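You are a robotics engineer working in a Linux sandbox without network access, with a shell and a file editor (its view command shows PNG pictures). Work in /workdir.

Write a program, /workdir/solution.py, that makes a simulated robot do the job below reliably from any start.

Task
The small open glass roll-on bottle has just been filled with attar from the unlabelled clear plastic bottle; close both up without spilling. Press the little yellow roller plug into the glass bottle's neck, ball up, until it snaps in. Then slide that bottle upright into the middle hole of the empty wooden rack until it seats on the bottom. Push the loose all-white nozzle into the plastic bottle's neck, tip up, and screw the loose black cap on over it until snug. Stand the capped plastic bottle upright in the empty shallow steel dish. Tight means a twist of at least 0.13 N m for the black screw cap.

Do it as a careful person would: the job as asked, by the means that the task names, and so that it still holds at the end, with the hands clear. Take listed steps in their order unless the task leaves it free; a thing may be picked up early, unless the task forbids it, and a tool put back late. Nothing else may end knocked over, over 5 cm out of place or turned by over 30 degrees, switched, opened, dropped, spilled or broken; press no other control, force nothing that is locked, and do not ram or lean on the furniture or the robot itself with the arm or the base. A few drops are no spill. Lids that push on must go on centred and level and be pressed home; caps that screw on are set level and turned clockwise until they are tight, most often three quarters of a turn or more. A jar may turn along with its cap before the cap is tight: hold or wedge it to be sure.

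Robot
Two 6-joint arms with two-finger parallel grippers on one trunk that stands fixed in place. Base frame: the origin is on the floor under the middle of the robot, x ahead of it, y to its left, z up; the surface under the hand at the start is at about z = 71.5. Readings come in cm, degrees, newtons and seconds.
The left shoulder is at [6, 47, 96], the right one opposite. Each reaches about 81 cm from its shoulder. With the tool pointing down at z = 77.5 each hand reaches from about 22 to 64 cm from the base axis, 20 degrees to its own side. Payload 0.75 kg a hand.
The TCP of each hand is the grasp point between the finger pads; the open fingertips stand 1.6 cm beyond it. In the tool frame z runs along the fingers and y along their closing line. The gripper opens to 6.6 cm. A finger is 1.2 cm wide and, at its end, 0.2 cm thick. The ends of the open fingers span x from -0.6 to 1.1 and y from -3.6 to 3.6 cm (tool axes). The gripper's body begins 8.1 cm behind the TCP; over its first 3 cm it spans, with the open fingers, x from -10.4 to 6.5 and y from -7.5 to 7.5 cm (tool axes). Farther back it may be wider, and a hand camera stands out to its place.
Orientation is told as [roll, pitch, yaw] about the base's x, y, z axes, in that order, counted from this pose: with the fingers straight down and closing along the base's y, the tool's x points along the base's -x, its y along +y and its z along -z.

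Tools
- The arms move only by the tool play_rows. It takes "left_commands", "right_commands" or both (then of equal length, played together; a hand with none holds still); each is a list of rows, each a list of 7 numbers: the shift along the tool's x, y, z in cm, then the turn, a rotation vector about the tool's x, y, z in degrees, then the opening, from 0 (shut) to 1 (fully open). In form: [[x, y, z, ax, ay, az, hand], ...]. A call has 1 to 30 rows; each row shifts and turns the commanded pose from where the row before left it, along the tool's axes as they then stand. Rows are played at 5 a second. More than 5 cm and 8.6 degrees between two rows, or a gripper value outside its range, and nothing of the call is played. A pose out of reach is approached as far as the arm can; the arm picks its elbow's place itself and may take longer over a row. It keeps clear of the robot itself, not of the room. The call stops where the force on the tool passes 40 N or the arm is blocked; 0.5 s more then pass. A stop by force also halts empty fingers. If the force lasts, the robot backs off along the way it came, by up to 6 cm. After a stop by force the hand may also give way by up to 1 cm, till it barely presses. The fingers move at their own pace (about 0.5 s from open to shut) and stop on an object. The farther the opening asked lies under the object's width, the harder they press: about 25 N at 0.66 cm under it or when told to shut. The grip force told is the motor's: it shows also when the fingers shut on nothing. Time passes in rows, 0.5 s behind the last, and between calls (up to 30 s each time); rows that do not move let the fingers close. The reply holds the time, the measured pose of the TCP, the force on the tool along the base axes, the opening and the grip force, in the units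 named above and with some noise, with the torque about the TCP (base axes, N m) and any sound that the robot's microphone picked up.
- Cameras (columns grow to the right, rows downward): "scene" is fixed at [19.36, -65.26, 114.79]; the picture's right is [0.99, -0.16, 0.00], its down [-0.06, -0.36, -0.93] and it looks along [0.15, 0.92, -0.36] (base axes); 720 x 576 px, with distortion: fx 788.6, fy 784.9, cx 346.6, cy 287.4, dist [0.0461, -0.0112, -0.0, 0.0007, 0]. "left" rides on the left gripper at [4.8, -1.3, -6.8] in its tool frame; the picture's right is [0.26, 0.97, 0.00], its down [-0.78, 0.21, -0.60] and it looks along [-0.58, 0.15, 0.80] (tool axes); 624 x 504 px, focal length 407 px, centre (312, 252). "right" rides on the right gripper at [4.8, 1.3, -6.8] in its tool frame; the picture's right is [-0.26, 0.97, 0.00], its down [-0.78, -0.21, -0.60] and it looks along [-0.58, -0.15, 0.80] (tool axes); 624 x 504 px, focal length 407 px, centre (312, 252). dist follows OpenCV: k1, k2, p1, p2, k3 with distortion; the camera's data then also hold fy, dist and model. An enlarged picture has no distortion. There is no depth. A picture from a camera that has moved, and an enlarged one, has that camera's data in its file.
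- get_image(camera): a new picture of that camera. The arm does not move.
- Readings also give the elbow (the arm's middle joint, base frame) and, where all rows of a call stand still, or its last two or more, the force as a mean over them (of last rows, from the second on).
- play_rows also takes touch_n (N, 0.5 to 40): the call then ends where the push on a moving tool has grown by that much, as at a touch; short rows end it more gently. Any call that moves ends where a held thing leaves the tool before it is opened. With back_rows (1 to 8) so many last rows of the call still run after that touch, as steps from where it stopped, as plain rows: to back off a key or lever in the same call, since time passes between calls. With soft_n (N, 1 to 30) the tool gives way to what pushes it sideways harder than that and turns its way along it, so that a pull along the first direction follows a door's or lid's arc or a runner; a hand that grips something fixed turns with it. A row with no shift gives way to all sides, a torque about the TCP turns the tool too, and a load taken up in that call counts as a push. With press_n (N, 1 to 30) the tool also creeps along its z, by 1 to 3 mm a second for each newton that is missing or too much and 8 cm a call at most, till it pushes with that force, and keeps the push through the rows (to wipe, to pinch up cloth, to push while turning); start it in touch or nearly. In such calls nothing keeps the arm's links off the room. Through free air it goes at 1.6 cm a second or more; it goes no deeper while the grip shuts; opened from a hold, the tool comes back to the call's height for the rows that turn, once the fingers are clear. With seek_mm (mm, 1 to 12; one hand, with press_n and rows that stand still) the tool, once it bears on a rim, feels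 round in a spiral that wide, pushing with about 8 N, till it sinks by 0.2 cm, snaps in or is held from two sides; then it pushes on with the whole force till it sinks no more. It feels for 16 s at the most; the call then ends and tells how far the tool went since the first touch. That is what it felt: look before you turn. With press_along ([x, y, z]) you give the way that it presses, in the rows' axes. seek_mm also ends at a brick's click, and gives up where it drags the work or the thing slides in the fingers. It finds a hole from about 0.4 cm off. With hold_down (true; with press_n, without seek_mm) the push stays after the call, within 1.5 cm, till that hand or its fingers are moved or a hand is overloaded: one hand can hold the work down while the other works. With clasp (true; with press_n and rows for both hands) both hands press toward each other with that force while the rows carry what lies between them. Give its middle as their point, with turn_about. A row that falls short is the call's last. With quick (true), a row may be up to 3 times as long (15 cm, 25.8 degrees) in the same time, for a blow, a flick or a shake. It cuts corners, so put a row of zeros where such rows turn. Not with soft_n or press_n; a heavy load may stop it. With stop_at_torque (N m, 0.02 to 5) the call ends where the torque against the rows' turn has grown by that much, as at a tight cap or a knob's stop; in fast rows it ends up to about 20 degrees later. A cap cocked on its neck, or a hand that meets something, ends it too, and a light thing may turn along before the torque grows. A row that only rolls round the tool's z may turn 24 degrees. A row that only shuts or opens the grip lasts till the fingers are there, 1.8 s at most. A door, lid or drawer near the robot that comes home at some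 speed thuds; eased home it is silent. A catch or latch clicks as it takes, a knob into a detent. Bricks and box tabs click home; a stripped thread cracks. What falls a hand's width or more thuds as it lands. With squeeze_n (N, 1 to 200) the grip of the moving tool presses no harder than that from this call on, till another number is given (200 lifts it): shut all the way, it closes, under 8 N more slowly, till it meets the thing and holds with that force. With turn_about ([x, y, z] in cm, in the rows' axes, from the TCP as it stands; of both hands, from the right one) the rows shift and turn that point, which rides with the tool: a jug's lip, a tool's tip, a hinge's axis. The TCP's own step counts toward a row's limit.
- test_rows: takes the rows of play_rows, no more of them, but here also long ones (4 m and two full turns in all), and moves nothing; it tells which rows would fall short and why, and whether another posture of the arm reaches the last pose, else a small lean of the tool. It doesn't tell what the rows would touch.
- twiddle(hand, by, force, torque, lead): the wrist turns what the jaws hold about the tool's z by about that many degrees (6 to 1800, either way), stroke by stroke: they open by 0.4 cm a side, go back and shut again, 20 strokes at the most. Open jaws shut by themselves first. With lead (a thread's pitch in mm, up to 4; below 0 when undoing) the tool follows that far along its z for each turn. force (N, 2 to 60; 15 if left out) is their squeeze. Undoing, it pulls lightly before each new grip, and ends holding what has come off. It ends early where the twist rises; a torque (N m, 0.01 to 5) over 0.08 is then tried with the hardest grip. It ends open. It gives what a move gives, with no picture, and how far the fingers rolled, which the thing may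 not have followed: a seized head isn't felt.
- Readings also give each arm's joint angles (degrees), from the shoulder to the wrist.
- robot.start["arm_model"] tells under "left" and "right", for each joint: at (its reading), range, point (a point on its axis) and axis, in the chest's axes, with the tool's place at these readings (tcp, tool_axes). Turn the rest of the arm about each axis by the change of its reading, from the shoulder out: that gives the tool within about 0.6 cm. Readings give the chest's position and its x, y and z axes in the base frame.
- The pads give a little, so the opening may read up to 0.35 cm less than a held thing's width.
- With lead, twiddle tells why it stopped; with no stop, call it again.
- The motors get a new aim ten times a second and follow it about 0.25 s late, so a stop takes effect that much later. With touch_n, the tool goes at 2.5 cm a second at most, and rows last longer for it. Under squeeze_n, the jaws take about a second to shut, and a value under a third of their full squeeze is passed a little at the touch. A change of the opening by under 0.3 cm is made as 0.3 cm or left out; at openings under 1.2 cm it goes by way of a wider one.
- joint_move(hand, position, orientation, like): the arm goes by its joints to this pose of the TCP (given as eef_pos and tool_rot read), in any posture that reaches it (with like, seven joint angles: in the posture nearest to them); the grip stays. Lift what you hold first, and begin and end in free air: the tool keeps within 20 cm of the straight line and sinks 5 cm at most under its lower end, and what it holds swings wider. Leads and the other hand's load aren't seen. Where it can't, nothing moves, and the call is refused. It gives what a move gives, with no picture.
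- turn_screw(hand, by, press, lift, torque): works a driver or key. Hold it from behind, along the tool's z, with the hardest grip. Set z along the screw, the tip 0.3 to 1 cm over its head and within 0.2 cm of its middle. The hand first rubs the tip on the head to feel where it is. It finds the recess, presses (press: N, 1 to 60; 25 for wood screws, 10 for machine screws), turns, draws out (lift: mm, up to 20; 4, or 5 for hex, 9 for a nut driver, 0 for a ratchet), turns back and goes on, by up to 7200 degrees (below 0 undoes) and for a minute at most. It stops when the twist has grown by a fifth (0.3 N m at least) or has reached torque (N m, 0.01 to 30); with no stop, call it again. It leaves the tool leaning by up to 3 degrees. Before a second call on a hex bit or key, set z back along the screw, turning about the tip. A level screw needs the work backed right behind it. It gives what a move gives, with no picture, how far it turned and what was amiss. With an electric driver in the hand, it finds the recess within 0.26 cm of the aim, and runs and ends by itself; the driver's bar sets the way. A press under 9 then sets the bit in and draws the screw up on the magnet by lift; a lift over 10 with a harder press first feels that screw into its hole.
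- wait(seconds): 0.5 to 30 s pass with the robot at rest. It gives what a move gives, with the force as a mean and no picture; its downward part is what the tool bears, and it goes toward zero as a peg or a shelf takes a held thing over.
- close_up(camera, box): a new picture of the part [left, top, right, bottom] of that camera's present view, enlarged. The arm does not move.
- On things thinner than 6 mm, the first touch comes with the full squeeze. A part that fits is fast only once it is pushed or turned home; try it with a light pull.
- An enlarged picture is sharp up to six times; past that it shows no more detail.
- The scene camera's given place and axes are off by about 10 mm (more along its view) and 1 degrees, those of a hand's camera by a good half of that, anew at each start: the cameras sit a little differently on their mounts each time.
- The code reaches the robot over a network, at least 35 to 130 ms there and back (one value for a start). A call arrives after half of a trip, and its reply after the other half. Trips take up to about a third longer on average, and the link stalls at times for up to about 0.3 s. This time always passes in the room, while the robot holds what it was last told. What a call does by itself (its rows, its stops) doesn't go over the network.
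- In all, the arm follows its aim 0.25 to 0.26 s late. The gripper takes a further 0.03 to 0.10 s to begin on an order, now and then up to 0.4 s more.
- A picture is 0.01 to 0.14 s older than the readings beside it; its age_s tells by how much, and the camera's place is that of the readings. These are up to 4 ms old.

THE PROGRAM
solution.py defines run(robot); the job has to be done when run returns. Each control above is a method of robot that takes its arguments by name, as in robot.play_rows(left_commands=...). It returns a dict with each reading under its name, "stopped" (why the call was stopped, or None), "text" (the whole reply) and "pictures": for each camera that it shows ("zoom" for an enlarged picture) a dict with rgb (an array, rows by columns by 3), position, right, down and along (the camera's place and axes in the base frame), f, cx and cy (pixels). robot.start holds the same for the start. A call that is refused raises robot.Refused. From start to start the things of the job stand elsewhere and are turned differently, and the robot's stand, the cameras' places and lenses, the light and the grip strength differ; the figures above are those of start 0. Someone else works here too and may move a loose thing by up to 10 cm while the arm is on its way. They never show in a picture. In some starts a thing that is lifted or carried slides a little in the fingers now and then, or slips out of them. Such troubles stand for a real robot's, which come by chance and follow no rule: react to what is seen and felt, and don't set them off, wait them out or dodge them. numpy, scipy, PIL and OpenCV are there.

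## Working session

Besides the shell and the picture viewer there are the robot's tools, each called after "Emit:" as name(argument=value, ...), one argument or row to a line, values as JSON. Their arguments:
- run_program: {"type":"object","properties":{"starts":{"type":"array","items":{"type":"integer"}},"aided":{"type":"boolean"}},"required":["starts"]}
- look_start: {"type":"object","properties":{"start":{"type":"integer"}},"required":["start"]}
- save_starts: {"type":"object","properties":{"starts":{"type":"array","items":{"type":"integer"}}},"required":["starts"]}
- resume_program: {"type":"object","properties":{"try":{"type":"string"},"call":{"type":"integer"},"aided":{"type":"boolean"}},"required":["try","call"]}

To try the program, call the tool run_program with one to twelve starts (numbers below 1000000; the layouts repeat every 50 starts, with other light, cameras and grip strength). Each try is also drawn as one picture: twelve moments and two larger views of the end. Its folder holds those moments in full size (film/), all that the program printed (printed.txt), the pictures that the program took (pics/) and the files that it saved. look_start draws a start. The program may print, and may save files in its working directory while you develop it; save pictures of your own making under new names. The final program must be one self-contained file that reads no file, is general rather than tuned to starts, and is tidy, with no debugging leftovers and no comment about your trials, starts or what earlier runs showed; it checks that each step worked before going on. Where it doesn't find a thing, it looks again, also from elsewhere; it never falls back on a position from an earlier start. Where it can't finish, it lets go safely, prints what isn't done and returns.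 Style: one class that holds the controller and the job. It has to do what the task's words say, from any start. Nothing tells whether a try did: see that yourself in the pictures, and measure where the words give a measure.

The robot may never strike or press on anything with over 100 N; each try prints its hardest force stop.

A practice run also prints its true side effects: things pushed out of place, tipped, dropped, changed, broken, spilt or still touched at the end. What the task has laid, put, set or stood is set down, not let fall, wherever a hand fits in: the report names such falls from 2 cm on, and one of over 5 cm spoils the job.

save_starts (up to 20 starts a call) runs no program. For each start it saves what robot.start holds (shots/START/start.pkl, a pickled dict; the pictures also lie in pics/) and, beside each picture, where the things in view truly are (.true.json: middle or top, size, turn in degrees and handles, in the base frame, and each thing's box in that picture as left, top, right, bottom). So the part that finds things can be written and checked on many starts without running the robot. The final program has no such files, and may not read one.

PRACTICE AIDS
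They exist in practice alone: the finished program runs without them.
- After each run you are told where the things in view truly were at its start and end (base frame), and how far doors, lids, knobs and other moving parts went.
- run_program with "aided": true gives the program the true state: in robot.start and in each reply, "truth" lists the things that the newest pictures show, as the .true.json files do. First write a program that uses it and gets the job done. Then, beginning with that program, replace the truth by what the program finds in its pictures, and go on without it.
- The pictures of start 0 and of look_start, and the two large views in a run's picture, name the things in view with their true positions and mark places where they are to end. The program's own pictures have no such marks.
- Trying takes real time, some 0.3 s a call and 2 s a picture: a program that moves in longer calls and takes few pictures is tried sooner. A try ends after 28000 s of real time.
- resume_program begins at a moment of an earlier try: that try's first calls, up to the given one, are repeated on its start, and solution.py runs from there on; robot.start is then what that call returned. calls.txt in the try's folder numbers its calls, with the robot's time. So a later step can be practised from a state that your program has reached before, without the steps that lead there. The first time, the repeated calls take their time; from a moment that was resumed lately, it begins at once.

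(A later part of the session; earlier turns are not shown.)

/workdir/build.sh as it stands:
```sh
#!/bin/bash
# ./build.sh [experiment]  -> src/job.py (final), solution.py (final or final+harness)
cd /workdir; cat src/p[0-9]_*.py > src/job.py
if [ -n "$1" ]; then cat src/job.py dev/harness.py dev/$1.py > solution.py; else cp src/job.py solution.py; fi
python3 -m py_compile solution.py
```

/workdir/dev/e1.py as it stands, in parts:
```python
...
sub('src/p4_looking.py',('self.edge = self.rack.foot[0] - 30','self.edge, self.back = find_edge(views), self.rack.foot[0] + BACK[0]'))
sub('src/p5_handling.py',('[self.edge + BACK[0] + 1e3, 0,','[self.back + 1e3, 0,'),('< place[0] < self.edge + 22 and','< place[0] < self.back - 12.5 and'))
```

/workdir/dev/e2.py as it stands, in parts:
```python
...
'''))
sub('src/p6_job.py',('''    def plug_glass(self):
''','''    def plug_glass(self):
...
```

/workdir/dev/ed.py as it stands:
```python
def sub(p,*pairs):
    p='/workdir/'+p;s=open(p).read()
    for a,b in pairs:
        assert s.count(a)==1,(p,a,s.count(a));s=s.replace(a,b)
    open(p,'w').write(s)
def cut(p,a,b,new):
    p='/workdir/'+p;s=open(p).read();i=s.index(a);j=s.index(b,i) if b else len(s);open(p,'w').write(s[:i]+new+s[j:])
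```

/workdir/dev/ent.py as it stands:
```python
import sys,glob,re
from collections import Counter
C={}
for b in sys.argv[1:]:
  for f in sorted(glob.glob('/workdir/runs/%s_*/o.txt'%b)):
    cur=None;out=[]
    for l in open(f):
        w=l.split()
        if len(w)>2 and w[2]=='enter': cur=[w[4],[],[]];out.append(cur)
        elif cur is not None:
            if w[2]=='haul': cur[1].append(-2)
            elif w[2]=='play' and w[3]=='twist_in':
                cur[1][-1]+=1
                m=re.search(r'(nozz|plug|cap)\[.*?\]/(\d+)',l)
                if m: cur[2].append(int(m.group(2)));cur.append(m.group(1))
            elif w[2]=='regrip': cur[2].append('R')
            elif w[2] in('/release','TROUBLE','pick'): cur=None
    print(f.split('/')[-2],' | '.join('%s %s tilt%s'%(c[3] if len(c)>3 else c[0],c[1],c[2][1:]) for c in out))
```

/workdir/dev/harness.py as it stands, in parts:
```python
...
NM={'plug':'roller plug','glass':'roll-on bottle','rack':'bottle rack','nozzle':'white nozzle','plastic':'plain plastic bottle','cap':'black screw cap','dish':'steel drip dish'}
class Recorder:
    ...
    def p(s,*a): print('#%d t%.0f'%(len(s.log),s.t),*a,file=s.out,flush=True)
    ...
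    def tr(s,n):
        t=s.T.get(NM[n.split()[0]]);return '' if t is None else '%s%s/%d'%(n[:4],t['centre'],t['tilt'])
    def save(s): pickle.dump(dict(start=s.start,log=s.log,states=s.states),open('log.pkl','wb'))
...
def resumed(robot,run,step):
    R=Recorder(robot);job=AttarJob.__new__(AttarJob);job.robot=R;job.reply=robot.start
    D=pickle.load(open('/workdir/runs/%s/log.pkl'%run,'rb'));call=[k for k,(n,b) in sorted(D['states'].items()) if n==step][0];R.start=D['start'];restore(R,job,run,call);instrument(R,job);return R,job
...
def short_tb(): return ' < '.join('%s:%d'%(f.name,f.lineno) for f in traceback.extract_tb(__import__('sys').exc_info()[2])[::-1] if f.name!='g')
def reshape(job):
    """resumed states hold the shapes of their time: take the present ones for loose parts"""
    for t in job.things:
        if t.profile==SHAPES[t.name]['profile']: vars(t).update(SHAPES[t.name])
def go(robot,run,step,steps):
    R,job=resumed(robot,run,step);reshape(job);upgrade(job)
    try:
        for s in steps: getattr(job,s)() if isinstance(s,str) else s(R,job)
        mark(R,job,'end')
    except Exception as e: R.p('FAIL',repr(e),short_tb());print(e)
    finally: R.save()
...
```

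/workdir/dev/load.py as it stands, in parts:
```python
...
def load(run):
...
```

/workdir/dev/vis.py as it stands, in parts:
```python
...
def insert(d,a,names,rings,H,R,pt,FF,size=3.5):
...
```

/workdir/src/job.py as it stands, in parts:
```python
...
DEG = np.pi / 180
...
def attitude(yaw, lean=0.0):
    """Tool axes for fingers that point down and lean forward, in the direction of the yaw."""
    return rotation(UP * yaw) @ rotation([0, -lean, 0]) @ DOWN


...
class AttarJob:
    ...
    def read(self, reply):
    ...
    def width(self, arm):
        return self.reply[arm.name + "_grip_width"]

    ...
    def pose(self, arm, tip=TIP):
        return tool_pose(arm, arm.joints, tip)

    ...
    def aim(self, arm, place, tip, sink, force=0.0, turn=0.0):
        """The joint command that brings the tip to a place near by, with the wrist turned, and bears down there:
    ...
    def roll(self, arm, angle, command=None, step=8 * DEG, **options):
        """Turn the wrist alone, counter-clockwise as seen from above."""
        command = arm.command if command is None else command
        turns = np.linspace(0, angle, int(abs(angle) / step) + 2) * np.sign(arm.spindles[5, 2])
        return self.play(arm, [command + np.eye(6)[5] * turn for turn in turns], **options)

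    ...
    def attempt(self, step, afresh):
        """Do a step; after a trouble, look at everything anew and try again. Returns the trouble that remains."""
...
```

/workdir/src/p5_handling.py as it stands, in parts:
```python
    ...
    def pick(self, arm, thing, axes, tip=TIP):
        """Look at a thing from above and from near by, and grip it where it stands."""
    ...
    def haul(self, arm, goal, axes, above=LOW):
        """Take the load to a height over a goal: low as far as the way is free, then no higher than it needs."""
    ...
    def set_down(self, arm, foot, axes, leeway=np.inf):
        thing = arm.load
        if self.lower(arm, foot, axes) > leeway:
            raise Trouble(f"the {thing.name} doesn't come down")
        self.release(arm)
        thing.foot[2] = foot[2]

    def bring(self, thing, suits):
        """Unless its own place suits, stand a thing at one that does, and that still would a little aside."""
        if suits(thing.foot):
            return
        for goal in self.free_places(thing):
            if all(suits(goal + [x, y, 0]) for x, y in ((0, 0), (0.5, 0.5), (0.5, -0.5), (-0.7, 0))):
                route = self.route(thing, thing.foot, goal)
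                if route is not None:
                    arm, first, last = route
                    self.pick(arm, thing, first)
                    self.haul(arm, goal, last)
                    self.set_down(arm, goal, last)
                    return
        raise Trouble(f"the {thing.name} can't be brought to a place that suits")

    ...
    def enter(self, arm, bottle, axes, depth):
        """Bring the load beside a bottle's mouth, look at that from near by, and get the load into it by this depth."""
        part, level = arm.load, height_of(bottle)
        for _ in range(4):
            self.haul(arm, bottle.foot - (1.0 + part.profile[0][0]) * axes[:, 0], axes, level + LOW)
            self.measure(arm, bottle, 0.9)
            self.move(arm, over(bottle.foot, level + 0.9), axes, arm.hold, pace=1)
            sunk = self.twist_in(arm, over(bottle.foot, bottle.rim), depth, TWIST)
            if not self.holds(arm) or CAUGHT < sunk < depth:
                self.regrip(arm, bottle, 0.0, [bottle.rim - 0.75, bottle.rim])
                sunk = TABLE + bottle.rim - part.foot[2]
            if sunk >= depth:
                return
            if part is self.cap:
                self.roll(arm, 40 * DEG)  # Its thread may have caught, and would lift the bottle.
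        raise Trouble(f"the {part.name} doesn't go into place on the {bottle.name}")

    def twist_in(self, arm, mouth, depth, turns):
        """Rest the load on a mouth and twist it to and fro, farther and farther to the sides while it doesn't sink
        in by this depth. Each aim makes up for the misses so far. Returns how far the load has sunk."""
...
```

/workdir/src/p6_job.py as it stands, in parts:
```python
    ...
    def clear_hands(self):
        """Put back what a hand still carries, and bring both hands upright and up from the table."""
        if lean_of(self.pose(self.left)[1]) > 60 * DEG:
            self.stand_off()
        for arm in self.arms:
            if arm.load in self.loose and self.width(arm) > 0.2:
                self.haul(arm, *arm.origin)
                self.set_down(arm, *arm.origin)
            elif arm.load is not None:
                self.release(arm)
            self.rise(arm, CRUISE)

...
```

```bash
cd /workdir; for s in 1112 1115 1116; do echo == $s; wc -l < runs/059_start$s/calls.txt; awk '{printf "%s:%s:%s ", $1,$2,substr($4,1,4)} END{print ""}' <(tail -n 120 runs/059_start$s/calls.txt); done; cat dev/u4.py; ls runs/059_start1112
```

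```text
== 1112
459
340:427.1:play 341:427.9:play 342:428.8:play 343:429.6:play 344:430.4:play 345:431.5:play 346:432.7:wait 347:435.4:play 348:438.1:play 349:440.7:play 350:443.3:play 351:444.4:play 352:445.4:play 353:446.8:play 354:447.7:play 355:454.4:play 356:455.7:play 357:456.6:join 358:457.4:play 359:458.5:wait 360:458.6:clos 361:459.7:play 362:460.8:wait 363:461.0:clos 364:462.0:play 365:462.9:play 366:463.7:play 367:464.5:play 368:465.4:play 369:466.2:play 370:467.0:play 371:467.9:play 372:468.7:play 373:469.5:play 374:470.4:play 375:471.5:wait 376:471.6:clos 377:472.5:play 378:473.3:play 379:474.2:play 380:475.1:play 381:475.9:play 382:476.9:play 383:478.1:wait 384:479.5:play 385:483.4:join 386:487.3:play 387:489.1:play 388:491.4:play 389:493.0:play 390:494.6:wait 391:495.7:play 392:496.7:play 393:497.7:play 394:498.8:play 395:499.8:play 396:500.9:play 397:501.9:play 398:503.4:play 399:505.9:play 400:509.7:play 401:513.5:join 402:514.5:play 403:515.5:play 404:517.1:play 405:518.7:play 406:519.5:join 407:520.5:play 408:521.4:play 409:524.4:play 410:525.3:join 411:526.4:wait 412:526.5:get_ 413:527.6:wait 414:527.8:clos 415:529.5:play 416:530.3:join 417:531.4:play 418:532.5:wait 419:532.6:clos 420:534.1:play 421:535.2:wait 422:535.4:clos 423:536.4:play 424:537.5:play 425:538.3:play 426:539.3:play 427:540.1:play 428:540.9:play 429:542.0:play 430:543.1:wait 431:544.0:play 432:545.8:play 433:546.8:play 434:549.1:play 435:550.0:play 436:551.0:play 437:552.0:play 438:553.1:play 439:554.1:play 440:555.1:play 441:556.2:play 442:557.6:play 443:558.6:play 444:559.4:play 445:560.9:play 446:561.8:join 447:562.9:wait 448:563.0:get_ 449:564.1:wait 450:564.3:clos 451:565.2:play 452:566.0:play 453:566.9:join 454:568.0:wait 455:568.1:get_ 456:569.2:wait 457:569.4:clos 458:572.3:play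 459:573.1:join 
== 1115
450
331:385.1:play 332:388.1:play 333:390.7:play 334:393.4:play 335:396.0:play 336:398.6:play 337:399.5:play 338:400.5:play 339:405.3:play 340:406.3:wait 341:406.4:clos 342:410.4:play 343:411.4:play 344:412.1:play 345:412.9:play 346:413.9:play 347:414.9:wait 348:417.7:play 349:420.3:play 350:422.9:play 351:425.4:play 352:426.4:play 353:427.4:play 354:428.9:play 355:429.8:play 356:436.4:play 357:437.8:play 358:438.6:join 359:439.3:play 360:440.4:wait 361:440.4:clos 362:441.4:play 363:442.5:wait 364:442.6:clos 365:443.6:play 366:444.6:play 367:445.3:play 368:446.4:wait 369:446.6:clos 370:447.5:play 371:448.2:play 372:449.2:play 373:450.3:wait 374:451.2:play 375:455.1:join 376:458.9:play 377:460.7:play 378:462.9:play 379:464.2:play 380:465.8:wait 381:466.8:play 382:467.7:play 383:468.7:play 384:469.7:play 385:470.6:play 386:471.6:play 387:472.6:play 388:474.4:play 389:476.7:play 390:480.5:play 391:484.2:join 392:485.2:play 393:486.2:play 394:487.5:play 395:489.0:play 396:489.7:join 397:490.7:play 398:491.5:play 399:494.5:play 400:495.3:join 401:496.3:wait 402:496.4:get_ 403:497.4:wait 404:497.5:clos 405:499.3:play 406:500.1:join 407:501.1:play 408:502.1:wait 409:502.2:clos 410:503.2:play 411:504.4:wait 412:504.4:clos 413:505.4:play 414:506.4:play 415:507.2:play 416:508.2:wait 417:508.3:clos 418:509.1:play 419:509.9:play 420:511.3:play 421:512.4:wait 422:513.2:play 423:515.2:play 424:516.1:play 425:518.3:play 426:519.1:play 427:520.1:play 428:521.0:play 429:522.0:play 430:523.0:play 431:523.9:play 432:524.9:play 433:526.5:play 434:527.5:play 435:528.2:play 436:529.6:play 437:530.4:join 438:531.5:wait 439:531.5:get_ 440:532.6:wait 441:532.6:clos 442:533.5:play 443:534.2:play 444:535.0:join 445:536.1:wait 446:536.1:get_ 447:537.2:wait 448:537.2:clos 449:539.9:play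 450:540.6:join 
== 1116
471
352:456.0:play 353:456.8:play 354:457.6:play 355:458.7:play 356:459.8:wait 357:462.5:play 358:465.1:play 359:467.8:play 360:470.4:play 361:471.5:play 362:472.9:play 363:474.3:play 364:475.2:play 365:481.9:play 366:483.1:play 367:483.9:join 368:484.8:play 369:485.9:wait 370:486.0:clos 371:487.1:play 372:488.2:wait 373:488.3:clos 374:489.4:play 375:490.4:play 376:491.3:play 377:492.1:play 378:492.9:play 379:493.8:play 380:494.6:play 381:495.4:play 382:496.5:wait 383:496.7:clos 384:497.5:play 385:498.6:play 386:499.7:wait 387:500.7:play 388:504.7:join 389:508.1:play 390:510.0:play 391:512.0:play 392:513.6:play 393:515.2:wait 394:516.3:play 395:517.3:play 396:518.3:play 397:519.3:play 398:520.3:play 399:521.4:play 400:522.4:play 401:523.5:play 402:524.5:play 403:526.7:play 404:530.2:play 405:533.9:join 406:535.0:play 407:536.0:play 408:537.4:play 409:538.9:play 410:539.7:join 411:541.2:play 412:542.0:play 413:545.3:play 414:546.2:join 415:547.5:wait 416:547.6:get_ 417:548.7:wait 418:548.8:clos 419:551.1:play 420:551.9:join 421:553.0:play 422:554.1:wait 423:554.2:clos 424:555.3:play 425:556.5:wait 426:556.6:clos 427:557.6:play 428:558.7:play 429:559.5:play 430:560.4:play 431:561.2:play 432:562.1:play 433:562.9:play 434:563.8:play 435:564.6:play 436:565.7:wait 437:565.9:clos 438:566.8:play 439:567.8:play 440:568.9:wait 441:569.8:play 442:572.6:play 443:573.7:play 444:575.9:play 445:576.8:play 446:577.8:play 447:578.9:play 448:579.9:play 449:580.9:play 450:581.9:play 451:582.9:play 452:584.0:play 453:585.8:play 454:587.4:play 455:589.3:play 456:590.1:play 457:591.6:play 458:592.4:join 459:593.6:wait 460:593.7:get_ 461:594.9:wait 462:595.0:clos 463:595.9:play 464:596.7:play 465:597.6:join 466:598.7:wait 467:598.8:get_ 468:600.0:wait 469:600.1:clos 470:602.5:play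 471:603.4:join 
# tightening: wrist twist readings, true turn of the cap on its bottle, and the wrist's reading when it turns free
import pickle,glob,re,sys,numpy as np
for d in sorted(sum((glob.glob('/workdir/runs/%s_*'%b) for b in sys.argv[1:]),[])):
    D=pickle.load(open(d+'/log.pkl','rb'));txt=open(d+'/o.txt').read()
    part=txt[txt.rindex(' steady '):];part=part[:part.index('play ease')] if ' regrip ' not in part[:part.index('dish_plastic')] else part[:part.index('dish_plastic')]
    rows=[(int(a),float(b)) for a,b in re.findall(r'^#(\d+) \S+ +play roll .* Mz(\S+)',part,re.M)]
    rel=[]
    for i,m in rows:
        T={t['name']:t for t in D['log'][i-1][2].get('truth',[])}
        c,b=T.get('black screw cap'),T.get('plain plastic bottle')
        key=[k for k in (c or {}) if 'turn' in k or 'yaw' in k]
        rel.append(None if not(c and b) else (c[key[0]]-b[key[0]]))
    r0=next((r for r in rel if r is not None),None)
    free=[float(x) for x in re.findall(r'play roll (?!.*hold).* Mz(\S+)',txt)]
    print(d[-8:],'n',len(rows),'Mz',[m for _,m in rows][-6:],'cap on bottle',[None if r is None else int((r0-r+180)%360-180) for r in rel][-6:],'free',free[:2])
calls.txt
film
film.png
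pics
printed.txt
solution.py
```

```bash
cd /workdir; cat > solution.py <<'EOF'
import numpy as np
def run(robot):
    def show(r):
        T={t['name']:t for t in r.get('truth',[])};c,b=T.get('black screw cap'),T.get('plain plastic bottle')
        print('yaw',r['right_tool_rot'][2],'Mz',r['right_moment'][2],'w',r['right_grip_width'],r['left_grip_width'],'cap',c and (c['yaw'],c['centre'][2],c['foot_top_z']),'bottle',b and (b['yaw'],b['centre'][2],b['foot_top_z']))
    show(robot.start)
    for k in range(5):
        show(robot.play_rows(right_commands=[[0,0,0,0,0,0,0],[0,0,0,0,0,3,0]]))
EOF
```

```text
(no output)
```

Emit:
resume_program(
  try="059_start1112",
  call=396,
  aided=true,
)

```text
start 1112: the program ran to its end; ended at 506 s after 5 calls; force stops 0; side effects: musk bottle is still touched; musk bottle/cap is still touched; picture: runs/063_start1112/film.png
truly, at the start (base frame, cm): roller plug middle [38.0, 11.0, 72.3], turned -90.0 degrees; roll-on bottle middle [38.1, 2.7, 74.8], turned 174.0 degrees; third rack hole top [48.0, 11.0, 72.3], turned -90.0 degrees; plain plastic bottle middle [24.5, -11.1, 76.1], turned -129.0 degrees; steel drip dish middle [44.5, -6.0, 72.4], turned -90.0 degrees; black screw cap middle [33.0, -11.0, 72.8], turned -90.0 degrees; white nozzle middle [33.0, 15.0, 72.6], turned -90.0 degrees; bottle rack middle [48.0, 11.0, 73.0], turned -90.0 degrees; tester card middle [53.0, -14.0, 71.5], turned -95.0 degrees; small glass beaker middle [54.0, -28.0, 74.4], turned -90.0 degrees; felt pen middle [51.4, 26.1, 71.9], turned 8.0 degrees
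truly, at the end (base frame, cm): roller plug middle [48.0, 10.9, 78.9], turned -113.0 degrees; roll-on bottle middle [48.0, 10.9, 75.6], turned -158.0 degrees; third rack hole top [48.0, 11.0, 72.3], turned -90.0 degrees; plain plastic bottle middle [28.2, -2.0, 76.1], turned 16.0 degrees; steel drip dish middle [44.5, -6.0, 72.4], turned -90.0 degrees; black screw cap middle [28.2, -2.0, 80.9], turned 172.0 degrees; white nozzle middle [28.2, -2.0, 80.7], turned 129.0 degrees; bottle rack middle [48.0, 11.0, 73.0], turned -90.0 degrees; tester card middle [53.0, -14.0, 71.5], turned -95.0 degrees; felt pen middle [51.4, 26.1, 71.9], turned 8.0 degrees; small glass beaker middle [54.0, -28.0, 74.4], turned -90.0 degrees; syringe plunger middle [58.4, 25.3, 72.4], slid to -0.0 (shut 0.0, open 5.8); syringe middle [58.6, 27.2, 72.4], turned -96.0 degrees; small steel funnel middle [64.0, -23.5, 73.5], turned -90.0 degrees
truly, parts that move: kitchen scale tare button slides from 0 (shut) to 2 (open) mm: -0 at the start, -0 to -0 on the way, -0 at the end; syringe plunger slides from 0 (shut) to 58 (open) mm: -0 at the start, -0 to -0 on the way, -0 at the end
yaw 114.4 Mz 0.36 w 2.48 4.4 cap (-179.0, 80.9, [79.6, 82.2]) bottle (23.0, 76.2, [71.6, 80.7])
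yaw 112.0 Mz 0.49 w 2.48 4.4 cap (178.0, 80.9, [79.6, 82.2]) bottle (22.0, 76.2, [71.6, 80.7])
yaw 108.3 Mz 0.32 w 2.44 4.4 cap (178.0, 80.9, [79.6, 82.2]) bottle (22.0, 76.1, [71.5, 80.7])
yaw 105.8 Mz 0.42 w 2.41 4.4 cap (177.0, 80.9, [79.6, 82.2]) bottle (21.0, 76.1, [71.5, 80.7])
yaw 103.0 Mz 0.44 w 2.41 4.37 cap (175.0, 80.9, [79.6, 82.2]) bottle (19.0, 76.1, [71.5, 80.7])
yaw 99.4 Mz 0.28 w 2.41 4.37 cap (172.0, 80.9, [79.6, 82.2]) bottle (16.0, 76.1, [71.5, 80.7])
```

Emit:
resume_program(
  try="059_start1115",
  call=386,
  aided=true,
)

```text
start 1115: the program ran to its end; ended at 477 s after 5 calls; force stops 0; side effects: musk bottle is still touched; musk bottle/cap is still touched; picture: runs/064_start1115/film.png
truly, at the start (base frame, cm): roller plug middle [38.0, 6.0, 72.3], turned -90.0 degrees; roll-on bottle middle [24.8, 11.9, 74.8], turned -84.0 degrees; third rack hole top [48.0, 6.0, 72.3], turned -90.0 degrees; plain plastic bottle middle [26.4, -4.5, 76.1], turned -24.0 degrees; steel drip dish middle [44.5, -11.0, 72.4], turned -90.0 degrees; black screw cap middle [33.0, -16.0, 72.8], turned -90.0 degrees; tester card middle [53.0, -19.0, 71.5], turned -95.0 degrees; white nozzle middle [33.0, 10.0, 72.6], turned -90.0 degrees; bottle rack middle [48.0, 6.0, 73.0], turned -90.0 degrees; small glass beaker middle [54.0, -33.0, 74.4], turned -90.0 degrees; small steel funnel middle [64.0, -28.5, 73.5], turned -90.0 degrees; felt pen middle [51.4, 21.1, 71.9], turned 8.0 degrees
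truly, at the end (base frame, cm): roller plug middle [47.8, 6.2, 78.9], turned -10.0 degrees; roll-on bottle middle [47.8, 6.2, 75.6], turned 11.0 degrees; third rack hole top [48.0, 6.1, 72.3], turned -90.0 degrees; plain plastic bottle middle [28.6, -2.1, 76.2], turned -139.0 degrees; steel drip dish middle [44.5, -11.0, 72.4], turned -90.0 degrees; black screw cap middle [28.6, -2.1, 81.0], turned 179.0 degrees; white nozzle middle [28.6, -2.1, 80.8], turned 113.0 degrees; bottle rack middle [48.0, 6.1, 73.0], turned -90.0 degrees; tester card middle [53.0, -19.0, 71.5], turned -95.0 degrees; felt pen middle [51.4, 21.1, 71.9], turned 8.0 degrees; syringe plunger middle [58.4, 20.4, 72.4], slid to -0.0 (shut 0.0, open 5.8); syringe middle [58.5, 22.2, 72.4], turned -96.0 degrees; small glass beaker middle [54.0, -33.0, 74.4], turned -90.0 degrees
truly, parts that move: syringe plunger slides from 0 (shut) to 58 (open) mm: -0 at the start, -0 to -0 on the way, -0 at the end; atomiser button slides from 0 (shut) to 6 (open) mm: -0 at the start, -0 to -0 on the way, -0 at the end
yaw 119.9 Mz 0.38 w 2.4 4.42 cap (-167.0, 80.9, [79.6, 82.2]) bottle (-126.0, 76.1, [71.5, 80.7])
yaw 116.5 Mz 0.28 w 2.4 4.42 cap (-170.0, 80.9, [79.6, 82.2]) bottle (-129.0, 76.1, [71.5, 80.7])
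yaw 113.8 Mz 0.36 w 2.4 4.38 cap (-173.0, 80.9, [79.6, 82.2]) bottle (-131.0, 76.1, [71.6, 80.7])
yaw 110.1 Mz 0.18 w 2.4 4.35 cap (-177.0, 80.9, [79.6, 82.2]) bottle (-135.0, 76.1, [71.6, 80.7])
yaw 107.5 Mz 0.23 w 2.4 4.32 cap (-179.0, 80.9, [79.6, 82.3]) bottle (-138.0, 76.2, [71.6, 80.8])
yaw 105.4 Mz 0.5 w 2.4 4.29 cap (179.0, 81.0, [79.6, 82.3]) bottle (-139.0, 76.2, [71.6, 80.8])
```

```bash
cd /workdir/dev; python3 - <<'EOF'
from ed import sub
sub('src/p5_handling.py',
("""                self.roll(arm, 40 * DEG)  # Its thread may have caught, and would lift the bottle.
""","""                self.roll(arm, 40 * DEG)  # Its thread may have caught, and would lift the bottle.
            else:
                self.put_back(arm)  # It may have swung in the fingers, and rights itself on the table.
                self.pick(arm, part, arm.origin[1])
"""),
("""    def bring(self, thing, suits):""","""    def put_back(self, arm):
        self.haul(arm, *arm.origin)
        self.set_down(arm, *arm.origin)

    def bring(self, thing, suits):"""))
sub('src/p6_job.py',
("""                self.haul(arm, *arm.origin)
                self.set_down(arm, *arm.origin)
""","""                self.put_back(arm)
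"""))
EOF
cat > x_g.py <<'EOF'
def forced(offs):
  def f(R,job):
    out=open('e.txt','a');tw0=job.twist_in;pl0=job.play;P=[];it=iter(offs)
    def play(arm,c,**k):
      r=pl0(arm,c,**k)
      if arm.load is not None: P.append((arm.load.foot.copy(),R.T[NM[arm.load.name]]['tilt']))
      return r
    job.play=play
    def tw(arm,mouth,depth,turns):
      o=next(it,(0,0));A=job.pose(arm)[1];d=(A@[o[0],o[1],0])*[1,1,0]
      P.clear();s=tw0(arm,mouth+d,depth,turns);print(arm.load.name,o,'n',len(P)-2,'sunk %.2f w %.2f'%(s,job.width(arm)),*['%.2f/%d'%(mouth[2]-p[2],t) for p,t in P[1:]],R.tr('plastic'),file=out,flush=True);return s
    job.twist_in=tw;pb0=job.put_back
    def pb(arm):
      t=arm.load;P.clear();pb0(arm);print('  put back',[x for _,x in P],R.tr(t.name),'origin',arm.origin[0],file=out,flush=True)
    job.put_back=pb;en0=job.enter
    def en(arm,b,A,d):
      import operator
      while True:
        en0(arm,b,A,d)
        if not operator.length_hint(it): break
        part=arm.load;job.put_back(arm);job.pick(arm,part,arm.origin[1])
    job.enter=en
  return f
def run(robot): go(robot,RUN,STEP,[forced(OFFS)]+STEPS)
RUN,STEP,STEPS='057_start410','fit_nozzle',['fit_nozzle']
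OFFS=[(-.25,0),(.25,0),(0,.25),(0,-.25),(-.35,0),(.35,0),(0,.35),(0,-.35),(-.2,.2),(.2,-.2),(0,0)]
EOF
cd ..; ./build.sh x_g; python3 - <<'EOF'
import pickle,sys
sys.path.insert(0,'/workdir')
for r in ('057_start410','055_start363','057_start449','056_start373'):
    print(r,[(k,n) for k,(n,b) in sorted(pickle.load(open('/workdir/runs/%s/log.pkl'%r,'rb'))['states'].items())])
EOF
```

```text
057_start410 [(0, 'survey'), (102, 'plug_glass'), (141, 'rack_glass'), (191, 'fit_nozzle'), (269, 'screw_cap'), (324, 'tighten_cap'), (367, 'dish_plastic'), (418, 'clear_hands'), (420, 'end')]
055_start363 [(0, 'survey'), (94, 'plug_glass'), (167, 'rack_glass'), (227, 'fit_nozzle'), (249, 'clear_hands'), (252, 'survey'), (340, 'fit_nozzle'), (422, 'screw_cap'), (478, 'tighten_cap'), (523, 'dish_plastic'), (590, 'clear_hands'), (592, 'end')]
057_start449 [(0, 'survey'), (106, 'plug_glass'), (141, 'rack_glass'), (195, 'fit_nozzle'), (264, 'screw_cap'), (316, 'tighten_cap'), (359, 'dish_plastic'), (415, 'clear_hands'), (417, 'end')]
056_start373 [(0, 'survey'), (102, 'plug_glass'), (136, 'rack_glass'), (189, 'fit_nozzle'), (257, 'screw_cap'), (319, 'tighten_cap'), (369, 'dish_plastic'), (426, 'clear_hands'), (428, 'end')]
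```

Emit:
resume_program(
  try="057_start410",
  call=191,
  aided=true,
)

```text
start 410: the program ran to its end; ended at 255 s after 22 calls; force stops 0; side effects: musk bottle is still touched; picture: runs/065_start410/film.png
truly, at the start (base frame, cm): roller plug middle [38.0, 16.0, 72.3], turned -90.0 degrees; roll-on bottle middle [33.2, 14.2, 74.8], turned 151.0 degrees; third rack hole top [48.0, 16.0, 72.3], turned -90.0 degrees; plain plastic bottle middle [26.3, -7.6, 76.1], turned 53.0 degrees; steel drip dish middle [44.5, -1.0, 72.4], turned -90.0 degrees; black screw cap middle [33.0, -6.0, 72.8], turned -90.0 degrees; tester card middle [53.0, -9.0, 71.5], turned -95.0 degrees; small glass beaker middle [54.0, -23.0, 74.4], turned -90.0 degrees; white nozzle middle [33.0, 20.0, 72.6], turned -90.0 degrees; bottle rack middle [48.0, 16.0, 73.0], turned -90.0 degrees; small steel funnel middle [64.0, -18.5, 73.5], turned -90.0 degrees; sponge middle [56.0, -34.5, 72.8]; felt pen middle [51.4, 31.1, 71.9], turned 8.0 degrees
truly, at the end (base frame, cm): roller plug middle [47.8, 16.2, 78.9], turned 61.0 degrees; roll-on bottle middle [47.8, 16.2, 75.6], turned -173.0 degrees; third rack hole top [47.9, 16.0, 72.3], turned -90.0 degrees; plain plastic bottle middle [26.2, -7.8, 77.2], turned 53.0 degrees; steel drip dish middle [44.5, -1.0, 72.4], turned -90.0 degrees; black screw cap middle [33.0, -6.0, 72.8], turned -90.0 degrees; tester card middle [53.0, -9.0, 71.5], turned -95.0 degrees; white nozzle middle [33.0, 20.0, 72.6], turned -90.0 degrees; small glass beaker middle [54.0, -23.0, 74.4], turned -90.0 degrees; bottle rack middle [47.9, 16.0, 73.0], turned -90.0 degrees; felt pen middle [51.4, 31.1, 71.9], turned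 8.0 degrees; tester card middle [31.0, -45.0, 71.5], turned -90.0 degrees; small steel funnel middle [64.0, -18.5, 73.5], turned -90.0 degrees; syringe middle [58.5, 32.2, 72.4], turned -96.0 degrees; syringe plunger middle [58.4, 30.4, 72.4], slid to -0.0 (shut 0.0, open 5.8)
truly, parts that move: syringe plunger slides from 0 (shut) to 58 (open) mm: -0 at the start, -0 to -0 on the way, -0 at the end; atomiser button slides from 0 (shut) to 6 (open) mm: -0 at the start, -0 to -0 on the way, -0 at the end
'plastic bottle'
```

```bash
cd /workdir; sed -i "s/R.T\[NM\[arm.load.name\]\]/R.T[NM[arm.load.name.split()[0]]]/" dev/x_g.py; ./build.sh x_g
```

```text
(no output)
```

Emit:
resume_program(
  try="057_start410",
  call=191,
  aided=true,
)

```text
start 410: the program ran to its end; ended at 684 s after 347 calls; force stops 0; side effects: musk bottle/nozzle is still touched; picture: runs/066_start410/film.png
truly, at the start (base frame, cm): roller plug middle [38.0, 16.0, 72.3], turned -90.0 degrees; roll-on bottle middle [33.2, 14.2, 74.8], turned 151.0 degrees; third rack hole top [48.0, 16.0, 72.3], turned -90.0 degrees; plain plastic bottle middle [26.3, -7.6, 76.1], turned 53.0 degrees; steel drip dish middle [44.5, -1.0, 72.4], turned -90.0 degrees; black screw cap middle [33.0, -6.0, 72.8], turned -90.0 degrees; tester card middle [53.0, -9.0, 71.5], turned -95.0 degrees; small glass beaker middle [54.0, -23.0, 74.4], turned -90.0 degrees; white nozzle middle [33.0, 20.0, 72.6], turned -90.0 degrees; bottle rack middle [48.0, 16.0, 73.0], turned -90.0 degrees; small steel funnel middle [64.0, -18.5, 73.5], turned -90.0 degrees; sponge middle [56.0, -34.5, 72.8]; felt pen middle [51.4, 31.1, 71.9], turned 8.0 degrees
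truly, at the end (base frame, cm): roller plug middle [47.8, 16.2, 78.9], turned 61.0 degrees; roll-on bottle middle [47.8, 16.2, 75.6], turned -173.0 degrees; third rack hole top [47.9, 16.0, 72.3], turned -90.0 degrees; plain plastic bottle middle [28.8, -0.1, 76.1], turned 89.0 degrees; steel drip dish middle [44.5, -1.0, 72.4], turned -90.0 degrees; white nozzle middle [32.0, 21.3, 72.6], turned -80.0 degrees; bottle rack middle [47.9, 16.0, 73.0], turned -90.0 degrees; felt pen middle [51.4, 31.1, 71.9], turned 8.0 degrees; tester card middle [31.0, -45.0, 71.5], turned -90.0 degrees; black screw cap middle [33.0, -6.0, 72.8], turned -90.0 degrees; syringe plunger middle [58.4, 30.4, 72.4], slid to -0.0 (shut 0.0, open 5.8); syringe middle [58.5, 32.2, 72.4], turned -96.0 degrees; kitchen scale tare button middle [49.9, -56.0, 73.4], slid to -0.0 (shut 0.0, open 0.2); tester card middle [53.0, -9.0, 71.5], turned -95.0 degrees; sponge middle [56.0, -34.5, 72.8]; small glass beaker middle [54.0, -23.0, 74.4], turned -90.0 degrees
truly, parts that move: syringe plunger slides from 0 (shut) to 58 (open) mm: -0 at the start, -0 to -0 on the way, -0 at the end; kitchen scale tare button slides from 0 (shut) to 2 (open) mm: -0 at the start, -0 to -0 on the way, -0 at the end
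the nozzle doesn't go into place on the plastic bottle
```

```bash
cd /workdir; cat runs/066_start410/e.txt; grep -E "FAIL|TROUBLE" runs/066_start410/o.txt
```

```text
nozzle (-0.25, 0) n 6 sunk 0.47 w 0.52 -0.47/0 -0.01/0 -0.02/0 -0.03/0 -0.02/2 0.09/10 0.47/6 plas[28.8, -0.2, 76.1]/0
  put back [6, 7, 6, 6, 6, 6, 3, 3, 0] nozz[32.9, 20.2, 72.6]/0 origin [33.28 20.01 71.5 ]
nozzle (0.25, 0) n 2 sunk 0.37 w 0.52 -0.47/1 -0.01/3 0.37/4 plas[28.7, 0.0, 76.1]/1
  put back [4, 2, 2, 2, 3, 3, 2, 2, 0] nozz[32.8, 20.4, 72.6]/0 origin [33.16 20.23 71.5 ]
nozzle (0, 0.25) n 7 sunk -0.00 w 0.52 -0.55/1 -0.03/1 -0.03/1 -0.00/1 -0.04/1 -0.02/1 -0.03/1 -0.06/1 plas[28.7, -0.1, 76.1]/0
  put back [1, 3, 2, 1, 1, 1, 1, 2, 0] nozz[32.7, 20.5, 72.6]/0 origin [33.03 20.45 71.5 ]
nozzle (0, -0.25) n 7 sunk -0.03 w 0.52 -0.50/1 -0.04/0 -0.04/0 -0.05/0 -0.05/0 -0.05/0 -0.03/0 -0.03/1 plas[28.7, -0.2, 76.1]/0
  put back [1, 3, 2, 2, 2, 2, 0, 0, 0] nozz[32.6, 20.7, 72.6]/0 origin [32.97 20.57 71.5 ]
nozzle (-0.35, 0) n 7 sunk -0.02 w 0.52 -0.52/1 -0.03/0 -0.05/0 -0.02/0 -0.05/0 -0.04/0 -0.05/0 -0.06/0 plas[28.7, -0.2, 76.1]/0
  put back [0, 3, 3, 2, 1, 1, 1, 0] nozz[32.4, 21.0, 72.6]/0 origin [32.82 20.76 71.5 ]
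nozzle (0.35, 0) n 7 sunk -0.03 w 0.52 -0.53/1 -0.06/2 -0.03/3 -0.04/4 -0.08/8 -0.13/7 -0.09/10 -0.14/12 plas[28.8, -0.1, 76.1]/0
  put back [12, 9, 9, 9, 10, 9, 9, 9, 9, 0] nozz[32.0, 21.3, 72.6]/0 origin [32.66 20.97 71.5 ]
#538 t684 TROUBLE fit_nozzle the nozzle doesn't go into place on the plastic bottle enter:1232 < en:1618 < press_in:1258 < fit_nozzle:1361
#538 t684 FAIL Trouble("the nozzle doesn't go into place on the plastic bottle") enter:1232 < en:1618 < press_in:1258 < fit_nozzle:1361 < go:1579
```

```bash
cd /workdir; ./build.sh x_a
```

```text
(no output)
```

Emit:
run_program(
  starts=[1109],
  aided=true,
)

```text
start 1109: the program ran to its end; ended at 585 s after 497 calls; force stops 0; side effects: none; picture: runs/067_start1109/film.png
truly, at the start (base frame, cm): roller plug middle [43.0, 6.0, 72.3], turned -90.0 degrees; roll-on bottle middle [30.9, -7.5, 74.8], turned 120.0 degrees; third rack hole top [53.0, 6.0, 72.3], turned -90.0 degrees; plain plastic bottle middle [35.1, -1.5, 76.1], turned -76.0 degrees; steel drip dish middle [48.9, -13.4, 72.4], turned 172.0 degrees; black screw cap middle [38.0, -16.0, 72.8], turned -90.0 degrees; white nozzle middle [38.0, 10.0, 72.6], turned -90.0 degrees; tester card middle [58.0, -19.0, 71.5], turned -95.0 degrees; bottle rack middle [53.0, 6.0, 73.0], turned -90.0 degrees; felt pen middle [56.4, 21.1, 71.9], turned 8.0 degrees; small glass beaker middle [59.0, -33.0, 74.4], turned -90.0 degrees
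truly, at the end (base frame, cm): roller plug middle [52.9, 6.0, 78.9], turned 98.0 degrees; roll-on bottle middle [52.9, 6.0, 75.6], turned 149.0 degrees; third rack hole top [53.0, 6.0, 72.3], turned -90.0 degrees; plain plastic bottle middle [48.7, -13.7, 76.5], turned 158.0 degrees; steel drip dish middle [48.9, -13.4, 72.4], turned 172.0 degrees; tester card middle [36.0, -55.0, 71.5], turned -90.0 degrees; gold cap middle [55.0, 45.2, 73.0], turned -90.0 degrees; black screw cap middle [48.7, -13.7, 81.2], turned 165.0 degrees; steel cap dish middle [57.5, 46.0, 72.3], turned -90.0 degrees; small glass beaker middle [59.0, -33.0, 74.4], turned -90.0 degrees; sponge middle [61.0, -44.5, 72.8]; felt pen middle [56.4, 21.1, 71.9], turned 8.0 degrees
truly, parts that move: syringe plunger slides from 0 (shut) to 58 (open) mm: -0 at the start, -0 to -0 on the way, -0 at the end; kitchen scale tare button slides from 0 (shut) to 2 (open) mm: -0 at the start, -0 to -0 on the way, -0 at the end
```

```bash
cd /workdir; python3 dev/ent.py 067; awk '/ fit_nozzle/{f=1} /screw_cap/{f=0} f' runs/067_start1109/o.txt | cut -c1-200 | tail -48
```

```text
067_start1109 plug [3] tilt[0, 3, 11, 15] | nozz [1] tilt[1, 3] | cap [2] tilt[1, 1, 2, 'R']
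#234 t283 fit_nozzle
#234 t283 stand_up nozzle
#234 t283 pick right plastic bottle yaw57/lean0
#241 t293    measure plastic bottle [35.3  -1.83 71.5 ] moved [0.05 0.06 0.  ] fit 0.86 share 1.00 plas[35.1, -1.5, 76.1]/0
#244 t295    measure plastic bottle [35.29 -1.88 71.5 ] moved [-0.01 -0.05  0.  ] fit 0.86 share 1.00 plas[35.1, -1.5, 76.1]/0
#245 t296   /settle  [35.34 -1.85 80.47]  w4.10 F[2.4, 2.8, 5.2] Mz-0.08
#256 t305     play settle [35.17 -2.06 79.34]  w4.10 F[7.6, 14.3, -1.2] Mz0.01
#260 t308     play settle [35.17 -1.88 79.48]  w4.10 F[11.0, 16.0, -2.3] Mz-0.04
#261 t309     play settle [35.14 -1.86 79.45]  w4.10 F[7.7, 13.3, -0.2] Mz-0.00
#261 t309   /settle  [35.14 -1.86 79.45]  w4.10 F[7.7, 13.3, -0.2] Mz-0.00
#263 t310    measure plastic bottle [35.33 -1.85 71.5 ] moved [0.04 0.03 0.  ] fit 0.80 share 1.00 plas[35.1, -1.5, 76.1]/0
#268 t314     play settle [35.41 -1.93 79.63]  w4.10 F[-0.1, 2.5, -2.2] Mz-0.04
#268 t314   /settle  [35.41 -1.93 79.63]  w4.10 F[-0.1, 2.5, -2.2] Mz-0.04
#270 t316   /take  [35.42 -1.91 71.5 ] hold[0.46 0.   9.85] plas[35.2, -1.5, 76.2]/1 w2.02 F[-2.6, -2.1, 0.4] Mz0.04
#270 t316 haul right [33.   0.  71.5] yaw60/lean0
#272 t318 set_down right [33.   0.  71.5] yaw60/lean0
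#273 t319     play lower [33.04  0.07 73.04] hold[0.46 0.   9.85] plas[32.8, 0.5, 77.7]/1 w2.02 F[2.0, 3.1, 5.0] Mz0.09
#274 t320     play lower [32.82 -0.3  72.38] hold[0.46 0.   9.85] plas[32.6, 0.2, 77.0]/2 w2.02 F[-7.5, -13.0, 2.1] Mz0.02
#275 t321     play lower [32.76 -0.37 71.92] hold[0.46 0.   9.85] plas[32.6, 0.1, 76.6]/2 w2.02 F[-11.7, -19.8, 2.4] Mz-0.05
#276 t322     play lower [32.81 -0.34 71.5 ] hold[0.46 0.   9.85] plas[32.6, 0.1, 76.2]/2 w2.02 F[-9.7, -17.5, 2.8] Mz0.01
#277 t323     play ease [32.87 -0.22 71.67] hold[0.46 0.   9.85] plas[32.7, 0.3, 76.4]/2 w2.02 F[0.7, 1.0, -0.1] Mz-0.02
#279 t325   /release  [32.99 -0.07 81.98]  w4.10 F[0.8, 3.0, -9.9] Mz0.02
#279 t325 pick left nozzle yaw-49/lean0
#287 t336    measure nozzle [38.27  9.68 71.5 ] moved [-0.02  0.    0.  ] fit 0.71 share 1.00 nozz[38.0, 10.0, 72.6]/0
#290 t339    measure nozzle [38.25  9.71 71.5 ] moved [-0.02  0.03  0.  ] fit 0.73 share 0.96 nozz[38.0, 10.0, 72.6]/0
#292 t341   /settle  [38.31  9.64 73.81]  w2.50 F[0.3, -1.0, 2.2] Mz0.05
#296 t344     play settle [38.25  9.79 73.05]  w2.50 F[-1.1, 2.0, -0.8] Mz0.05
#296 t344   /settle  [38.25  9.79 73.05]  w2.50 F[-1.1, 2.0, -0.8] Mz0.05
#298 t345    measure nozzle [38.23  9.77 71.5 ] moved [-0.01  0.06  0.  ] fit 0.72 share 1.00 nozz[38.0, 10.0, 72.6]/0
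#299 t346     play settle [38.29  9.76 73.1 ]  w2.50 F[-8.1, 10.5, -0.3] Mz-0.01
#299 t346   /settle  [38.29  9.76 73.1 ]  w2.50 F[-8.1, 10.5, -0.3] Mz-0.01
#301 t348     play take [38.24  9.67 72.8 ]  w1.30 F[-10.5, 11.6, 6.0] Mz-0.01
#302 t349     play ease [38.28  9.68 72.8 ]  w1.30 F[-1.1, 0.9, -1.8] Mz0.06
#304 t351   /take  [38.17  9.71 71.5 ] hold[0.46 0.   3.02] nozz[38.0, 9.9, 72.6]/1 w0.54 F[-1.4, 1.0, 0.1] Mz-0.06
#304 t351 enter left plastic bottle yaw-60/lean0 0.35
#304 t351 haul left [33.83 -1.87 71.5 ] yaw-60/lean0 10.35
#310 t358    measure plastic bottle [32.8  -0.06 71.5 ] moved [-0.09  0.14  0.  ] fit 0.79 share 1.00 plas[32.6, 0.2, 76.1]/0
#312 t361     play twist_in [32.8  -0.07 81.17] hold[0.46 0.   3.02] nozz[32.6, 0.1, 82.3]/1 w0.52 F[-7.2, 14.6, 1.2] Mz-0.02
#313 t362     play twist_in [32.72 -0.05 80.93] hold[0.46 0.   3.02] nozz[32.6, 0.1, 82.0]/1 w0.52 F[-9.8, 17.5, 2.1] Mz0.03
#314 t365     play twist_in [32.69  0.06 80.24] hold[0.46 0.   3.02] nozz[32.5, 0.2, 81.3]/3 w0.52 F[-13.0, 23.2, 0.2] Mz-0.03
#315 t366     play press_in [32.7   0.07 79.69] hold[0.46 0.   3.02] nozz[32.5, 0.2, 80.8]/3 w0.52 F[2.3, -2.3, 7.1] Mz0.04
#316 t367    TEXT None heard: snap
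#316 t367     play press_in [32.7   0.01 79.59] hold[0.46 0.   3.02] nozz[32.5, 0.2, 80.7]/0 w0.52 F[-3.3, 5.0, 16.5] Mz0.03
#317 t368     play ease [32.72  0.01 79.58] hold[0.46 0.   3.02] nozz[32.6, 0.2, 80.7]/0 w0.52 F[-4.8, 9.3, -2.3] Mz0.03
#319 t370   /release  [32.78 -0.12 82.82]  w2.54 F[-2.4, 3.3, -8.1] Mz0.04
```

```bash
cd /workdir; cat > dev/x_h.py <<'EOF'
def run(robot):
    R,job=resumed(robot,'067_start1109','fit_nozzle');reshape(job);a=job.left;n=job.nozzle
    a.load,a.hold,a.origin,a.opening=n,np.array([.46,0,3.02]),(np.array([38.23,9.77,71.5]),attitude(-49*DEG)),0.0
    job.plastic.foot=np.array([33.2,-.7,71.5]);job.read(robot.start);job.right.command=job.right.joints+job.right.lag;job.right.opening=4.1
    a.command=job.aim(a,n.foot,a.hold,0.4);R.p('state',n.foot)
    try:
        job.put_back(a);R.p('back',R.tr('nozzle'));job.attempt(job.fit_nozzle,False);R.p('END',*[R.tr(n) for n in NM])
    except Exception as e: R.p('FAIL',repr(e),short_tb());print(repr(e))
    finally: R.save()
EOF
./build.sh x_h
```

```text
(no output)
```

Emit:
resume_program(
  try="059_start1109",
  call=432,
  aided=true,
)

```text
start 1109: the program ran to its end; ended at 587 s after 51 calls; force stops 0; side effects: none; picture: runs/068_start1109/film.png
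truly, at the start (base frame, cm): roller plug middle [43.0, 6.0, 72.3], turned -90.0 degrees; roll-on bottle middle [30.9, -7.5, 74.8], turned 120.0 degrees; third rack hole top [53.0, 6.0, 72.3], turned -90.0 degrees; plain plastic bottle middle [35.1, -1.5, 76.1], turned -76.0 degrees; steel drip dish middle [48.9, -13.4, 72.4], turned 172.0 degrees; black screw cap middle [38.0, -16.0, 72.8], turned -90.0 degrees; white nozzle middle [38.0, 10.0, 72.6], turned -90.0 degrees; tester card middle [58.0, -19.0, 71.5], turned -95.0 degrees; bottle rack middle [53.0, 6.0, 73.0], turned -90.0 degrees; felt pen middle [56.4, 21.1, 71.9], turned 8.0 degrees; small glass beaker middle [59.0, -33.0, 74.4], turned -90.0 degrees
truly, at the end (base frame, cm): roller plug middle [53.0, 6.0, 78.9], turned 95.0 degrees; roll-on bottle middle [53.0, 6.0, 75.6], turned 138.0 degrees; plain plastic bottle middle [33.3, 0.2, 76.1], turned -90.0 degrees; steel drip dish middle [48.9, -13.4, 72.4], turned 172.0 degrees; white nozzle middle [33.3, 0.2, 80.7], turned -173.0 degrees; black screw cap middle [38.0, -16.0, 72.8], turned -90.0 degrees; bottle rack middle [53.0, 6.0, 73.0], turned -90.0 degrees; tester card middle [36.0, -55.0, 71.5], turned -90.0 degrees; felt pen middle [56.4, 21.1, 71.9], turned 8.0 degrees; tester card middle [58.0, -19.0, 71.5], turned -95.0 degrees; syringe plunger middle [63.4, 20.4, 72.4], slid to -0.0 (shut 0.0, open 5.8); syringe middle [63.5, 22.2, 72.4], turned -96.0 degrees; small glass beaker middle [59.0, -33.0, 74.4], turned -90.0 degrees; sponge middle [61.0, -44.5, 72.8]
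truly, parts that move: syringe plunger slides from 0 (shut) to 58 (open) mm: -0 at the start, -0 to -0 on the way, -0 at the end
```

```bash
cd /workdir; cut -c1-170 runs/068_start1109/o.txt | grep -v "settle" | head -60
```

```text
#234 t0 state [32.91  0.17 80.61]
#234 t0 haul left [38.23  9.77 71.5 ] yaw-49/lean0
#235 t530 !!SLID nozzle 8.33 [32.8   0.43 81.48] hold[0.46 0.   3.02] nozz[32.8, 0.2, 82.3]/33 w0.43 F[2.6, -3.9, -7.6] Mz0.03
#235 t530 !!MOVED plastic [35.1 -1.5 76.1] plas[33.0, -0.1, 76.9]/1 [ 27.97 -42.12  96.17] [32.87  0.26 82.81]
#237 t534 set_down left [38.23  9.77 71.5 ] yaw-49/lean0
#238 t535     play lower [38.2   9.79 72.56] hold[0.46 0.   3.02] nozz[38.3, 9.7, 73.4]/36 w0.43 F[0.9, -0.7, 3.6] Mz0.09
#239 t536     play lower [38.16  9.85 72.22] hold[0.46 0.   3.02] nozz[38.2, 9.7, 73.0]/36 w0.43 F[1.2, -4.3, 4.8] Mz0.03
#240 t537     play lower [38.19  9.83 72.04] hold[0.46 0.   3.02] nozz[38.2, 9.7, 72.9]/36 w0.43 F[1.3, -1.9, 8.8] Mz0.08
#241 t538     play lower [38.2   9.82 72.04] hold[0.46 0.   3.02] nozz[38.2, 9.7, 72.9]/36 w0.41 F[-1.5, 1.5, 10.4] Mz0.04
#242 t539     play lower [38.35  9.67 72.06] hold[0.46 0.   3.02] nozz[38.3, 9.6, 72.8]/30 w0.43 F[-3.2, 3.1, 13.3] Mz0.05
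#243 t540     play ease [38.4   9.63 72.05] hold[0.46 0.   3.02] nozz[38.4, 9.6, 72.8]/29 w0.43 F[10.7, -14.2, -0.8] Mz0.07
#245 t542   /release  [38.53  9.5  75.48]  w2.54 F[4.5, -6.2, -8.6] Mz-0.04
#245 t542 back nozz[38.8, 8.7, 72.6]/0
#245 t542 fit_nozzle
#245 t542 stand_up nozzle
#245 t542 pick left nozzle yaw-49/lean0
#251 t548    measure nozzle [39.02  8.4  71.5 ] moved [ 0.57 -1.22  0.  ] fit 0.77 share 1.00 nozz[38.8, 8.7, 72.6]/0
#254 t551    measure nozzle [39.03  8.43 71.5 ] moved [0.01 0.03 0.  ] fit 0.77 share 1.00 nozz[38.8, 8.7, 72.6]/0
#262 t557    measure nozzle [38.97  8.44 71.5 ] moved [-0.07  0.01  0.  ] fit 0.76 share 1.00 nozz[38.8, 8.7, 72.6]/0
#265 t560     play take [39.    8.41 72.81]  w1.33 F[0.6, 1.3, 6.8] Mz0.06
#266 t560     play ease [39.03  8.43 72.81]  w1.33 F[6.1, -6.1, -2.2] Mz0.02
#268 t562   /take  [38.95  8.43 71.5 ] hold[0.43 0.   2.98] nozz[38.8, 8.6, 72.6]/0 w0.54 F[5.2, -6.4, 1.2] Mz0.00
#268 t562 enter left plastic bottle yaw-135/lean0 0.35
#268 t562 haul left [31.84 -2.05 71.5 ] yaw-135/lean0 10.35
#274 t571    measure plastic bottle [33.82 -0.07 71.5 ] moved [0.62 0.63 0.  ] fit 0.86 share 1.00 plas[33.6, 0.2, 76.1]/0
#276 t573     play twist_in [33.85 -0.14 81.41] hold[0.43 0.   2.98] nozz[33.5, 0.0, 82.5]/0 w0.52 F[3.0, -7.1, 4.6] Mz-0.03
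#277 t574     play twist_in [33.83 -0.17 81.23] hold[0.43 0.   2.98] nozz[33.5, 0.0, 82.3]/0 w0.52 F[1.8, -2.3, 5.5] Mz-0.01
#278 t577 !!SLID nozzle -0.20 [33.76 -0.01 80.64] hold[0.43 0.   2.98] nozz[33.4, 0.2, 81.6]/7 w0.52 F[-7.4, 14.9, 5.1] Mz-0.02
#278 t577     play twist_in [33.76 -0.01 80.64] hold[0.43 0.   2.98] nozz[33.4, 0.2, 81.6]/7 w0.52 F[-7.4, 14.9, 5.1] Mz-0.02
#279 t580     play twist_in [33.69  0.04 80.27] hold[0.43 0.   2.98] nozz[33.4, 0.2, 81.3]/7 w0.52 F[-8.3, 16.1, 1.8] Mz-0.01
#280 t581     play press_in [33.72 -0.05 80.04] hold[0.43 0.   2.98] nozz[33.4, 0.1, 81.1]/6 w0.52 F[-5.3, 9.9, 7.9] Mz-0.04
#281 t582     play press_in [33.66 -0.05 79.75] hold[0.43 0.   2.98] nozz[33.3, 0.1, 80.8]/2 w0.52 F[-3.8, 6.4, 15.0] Mz0.05
#282 t584    TEXT None heard: snap
#282 t584     play press_in [33.65 -0.09 79.66] hold[0.43 0.   2.98] nozz[33.3, 0.1, 80.7]/0 w0.52 F[1.4, 0.7, 20.7] Mz0.06
#283 t585     play ease [33.62 -0.08 79.74] hold[0.43 0.   2.98] nozz[33.3, 0.1, 80.8]/0 w0.52 F[-3.8, 6.3, -2.2] Mz0.05
#285 t586   /release  [33.51 -0.08 82.89]  w2.52 F[-1.3, 2.3, -8.1] Mz0.02
#285 t586 END plug[53.0, 6.0, 78.9]/0 glas[53.0, 6.0, 75.6]/0 rack[53.0, 6.0, 73.0]/0 nozz[33.3, 0.2, 80.7]/0 plas[33.3, 0.2, 76.1]/0 cap[38.0, -16.0, 72.8]/0 dish[48.9, 
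```

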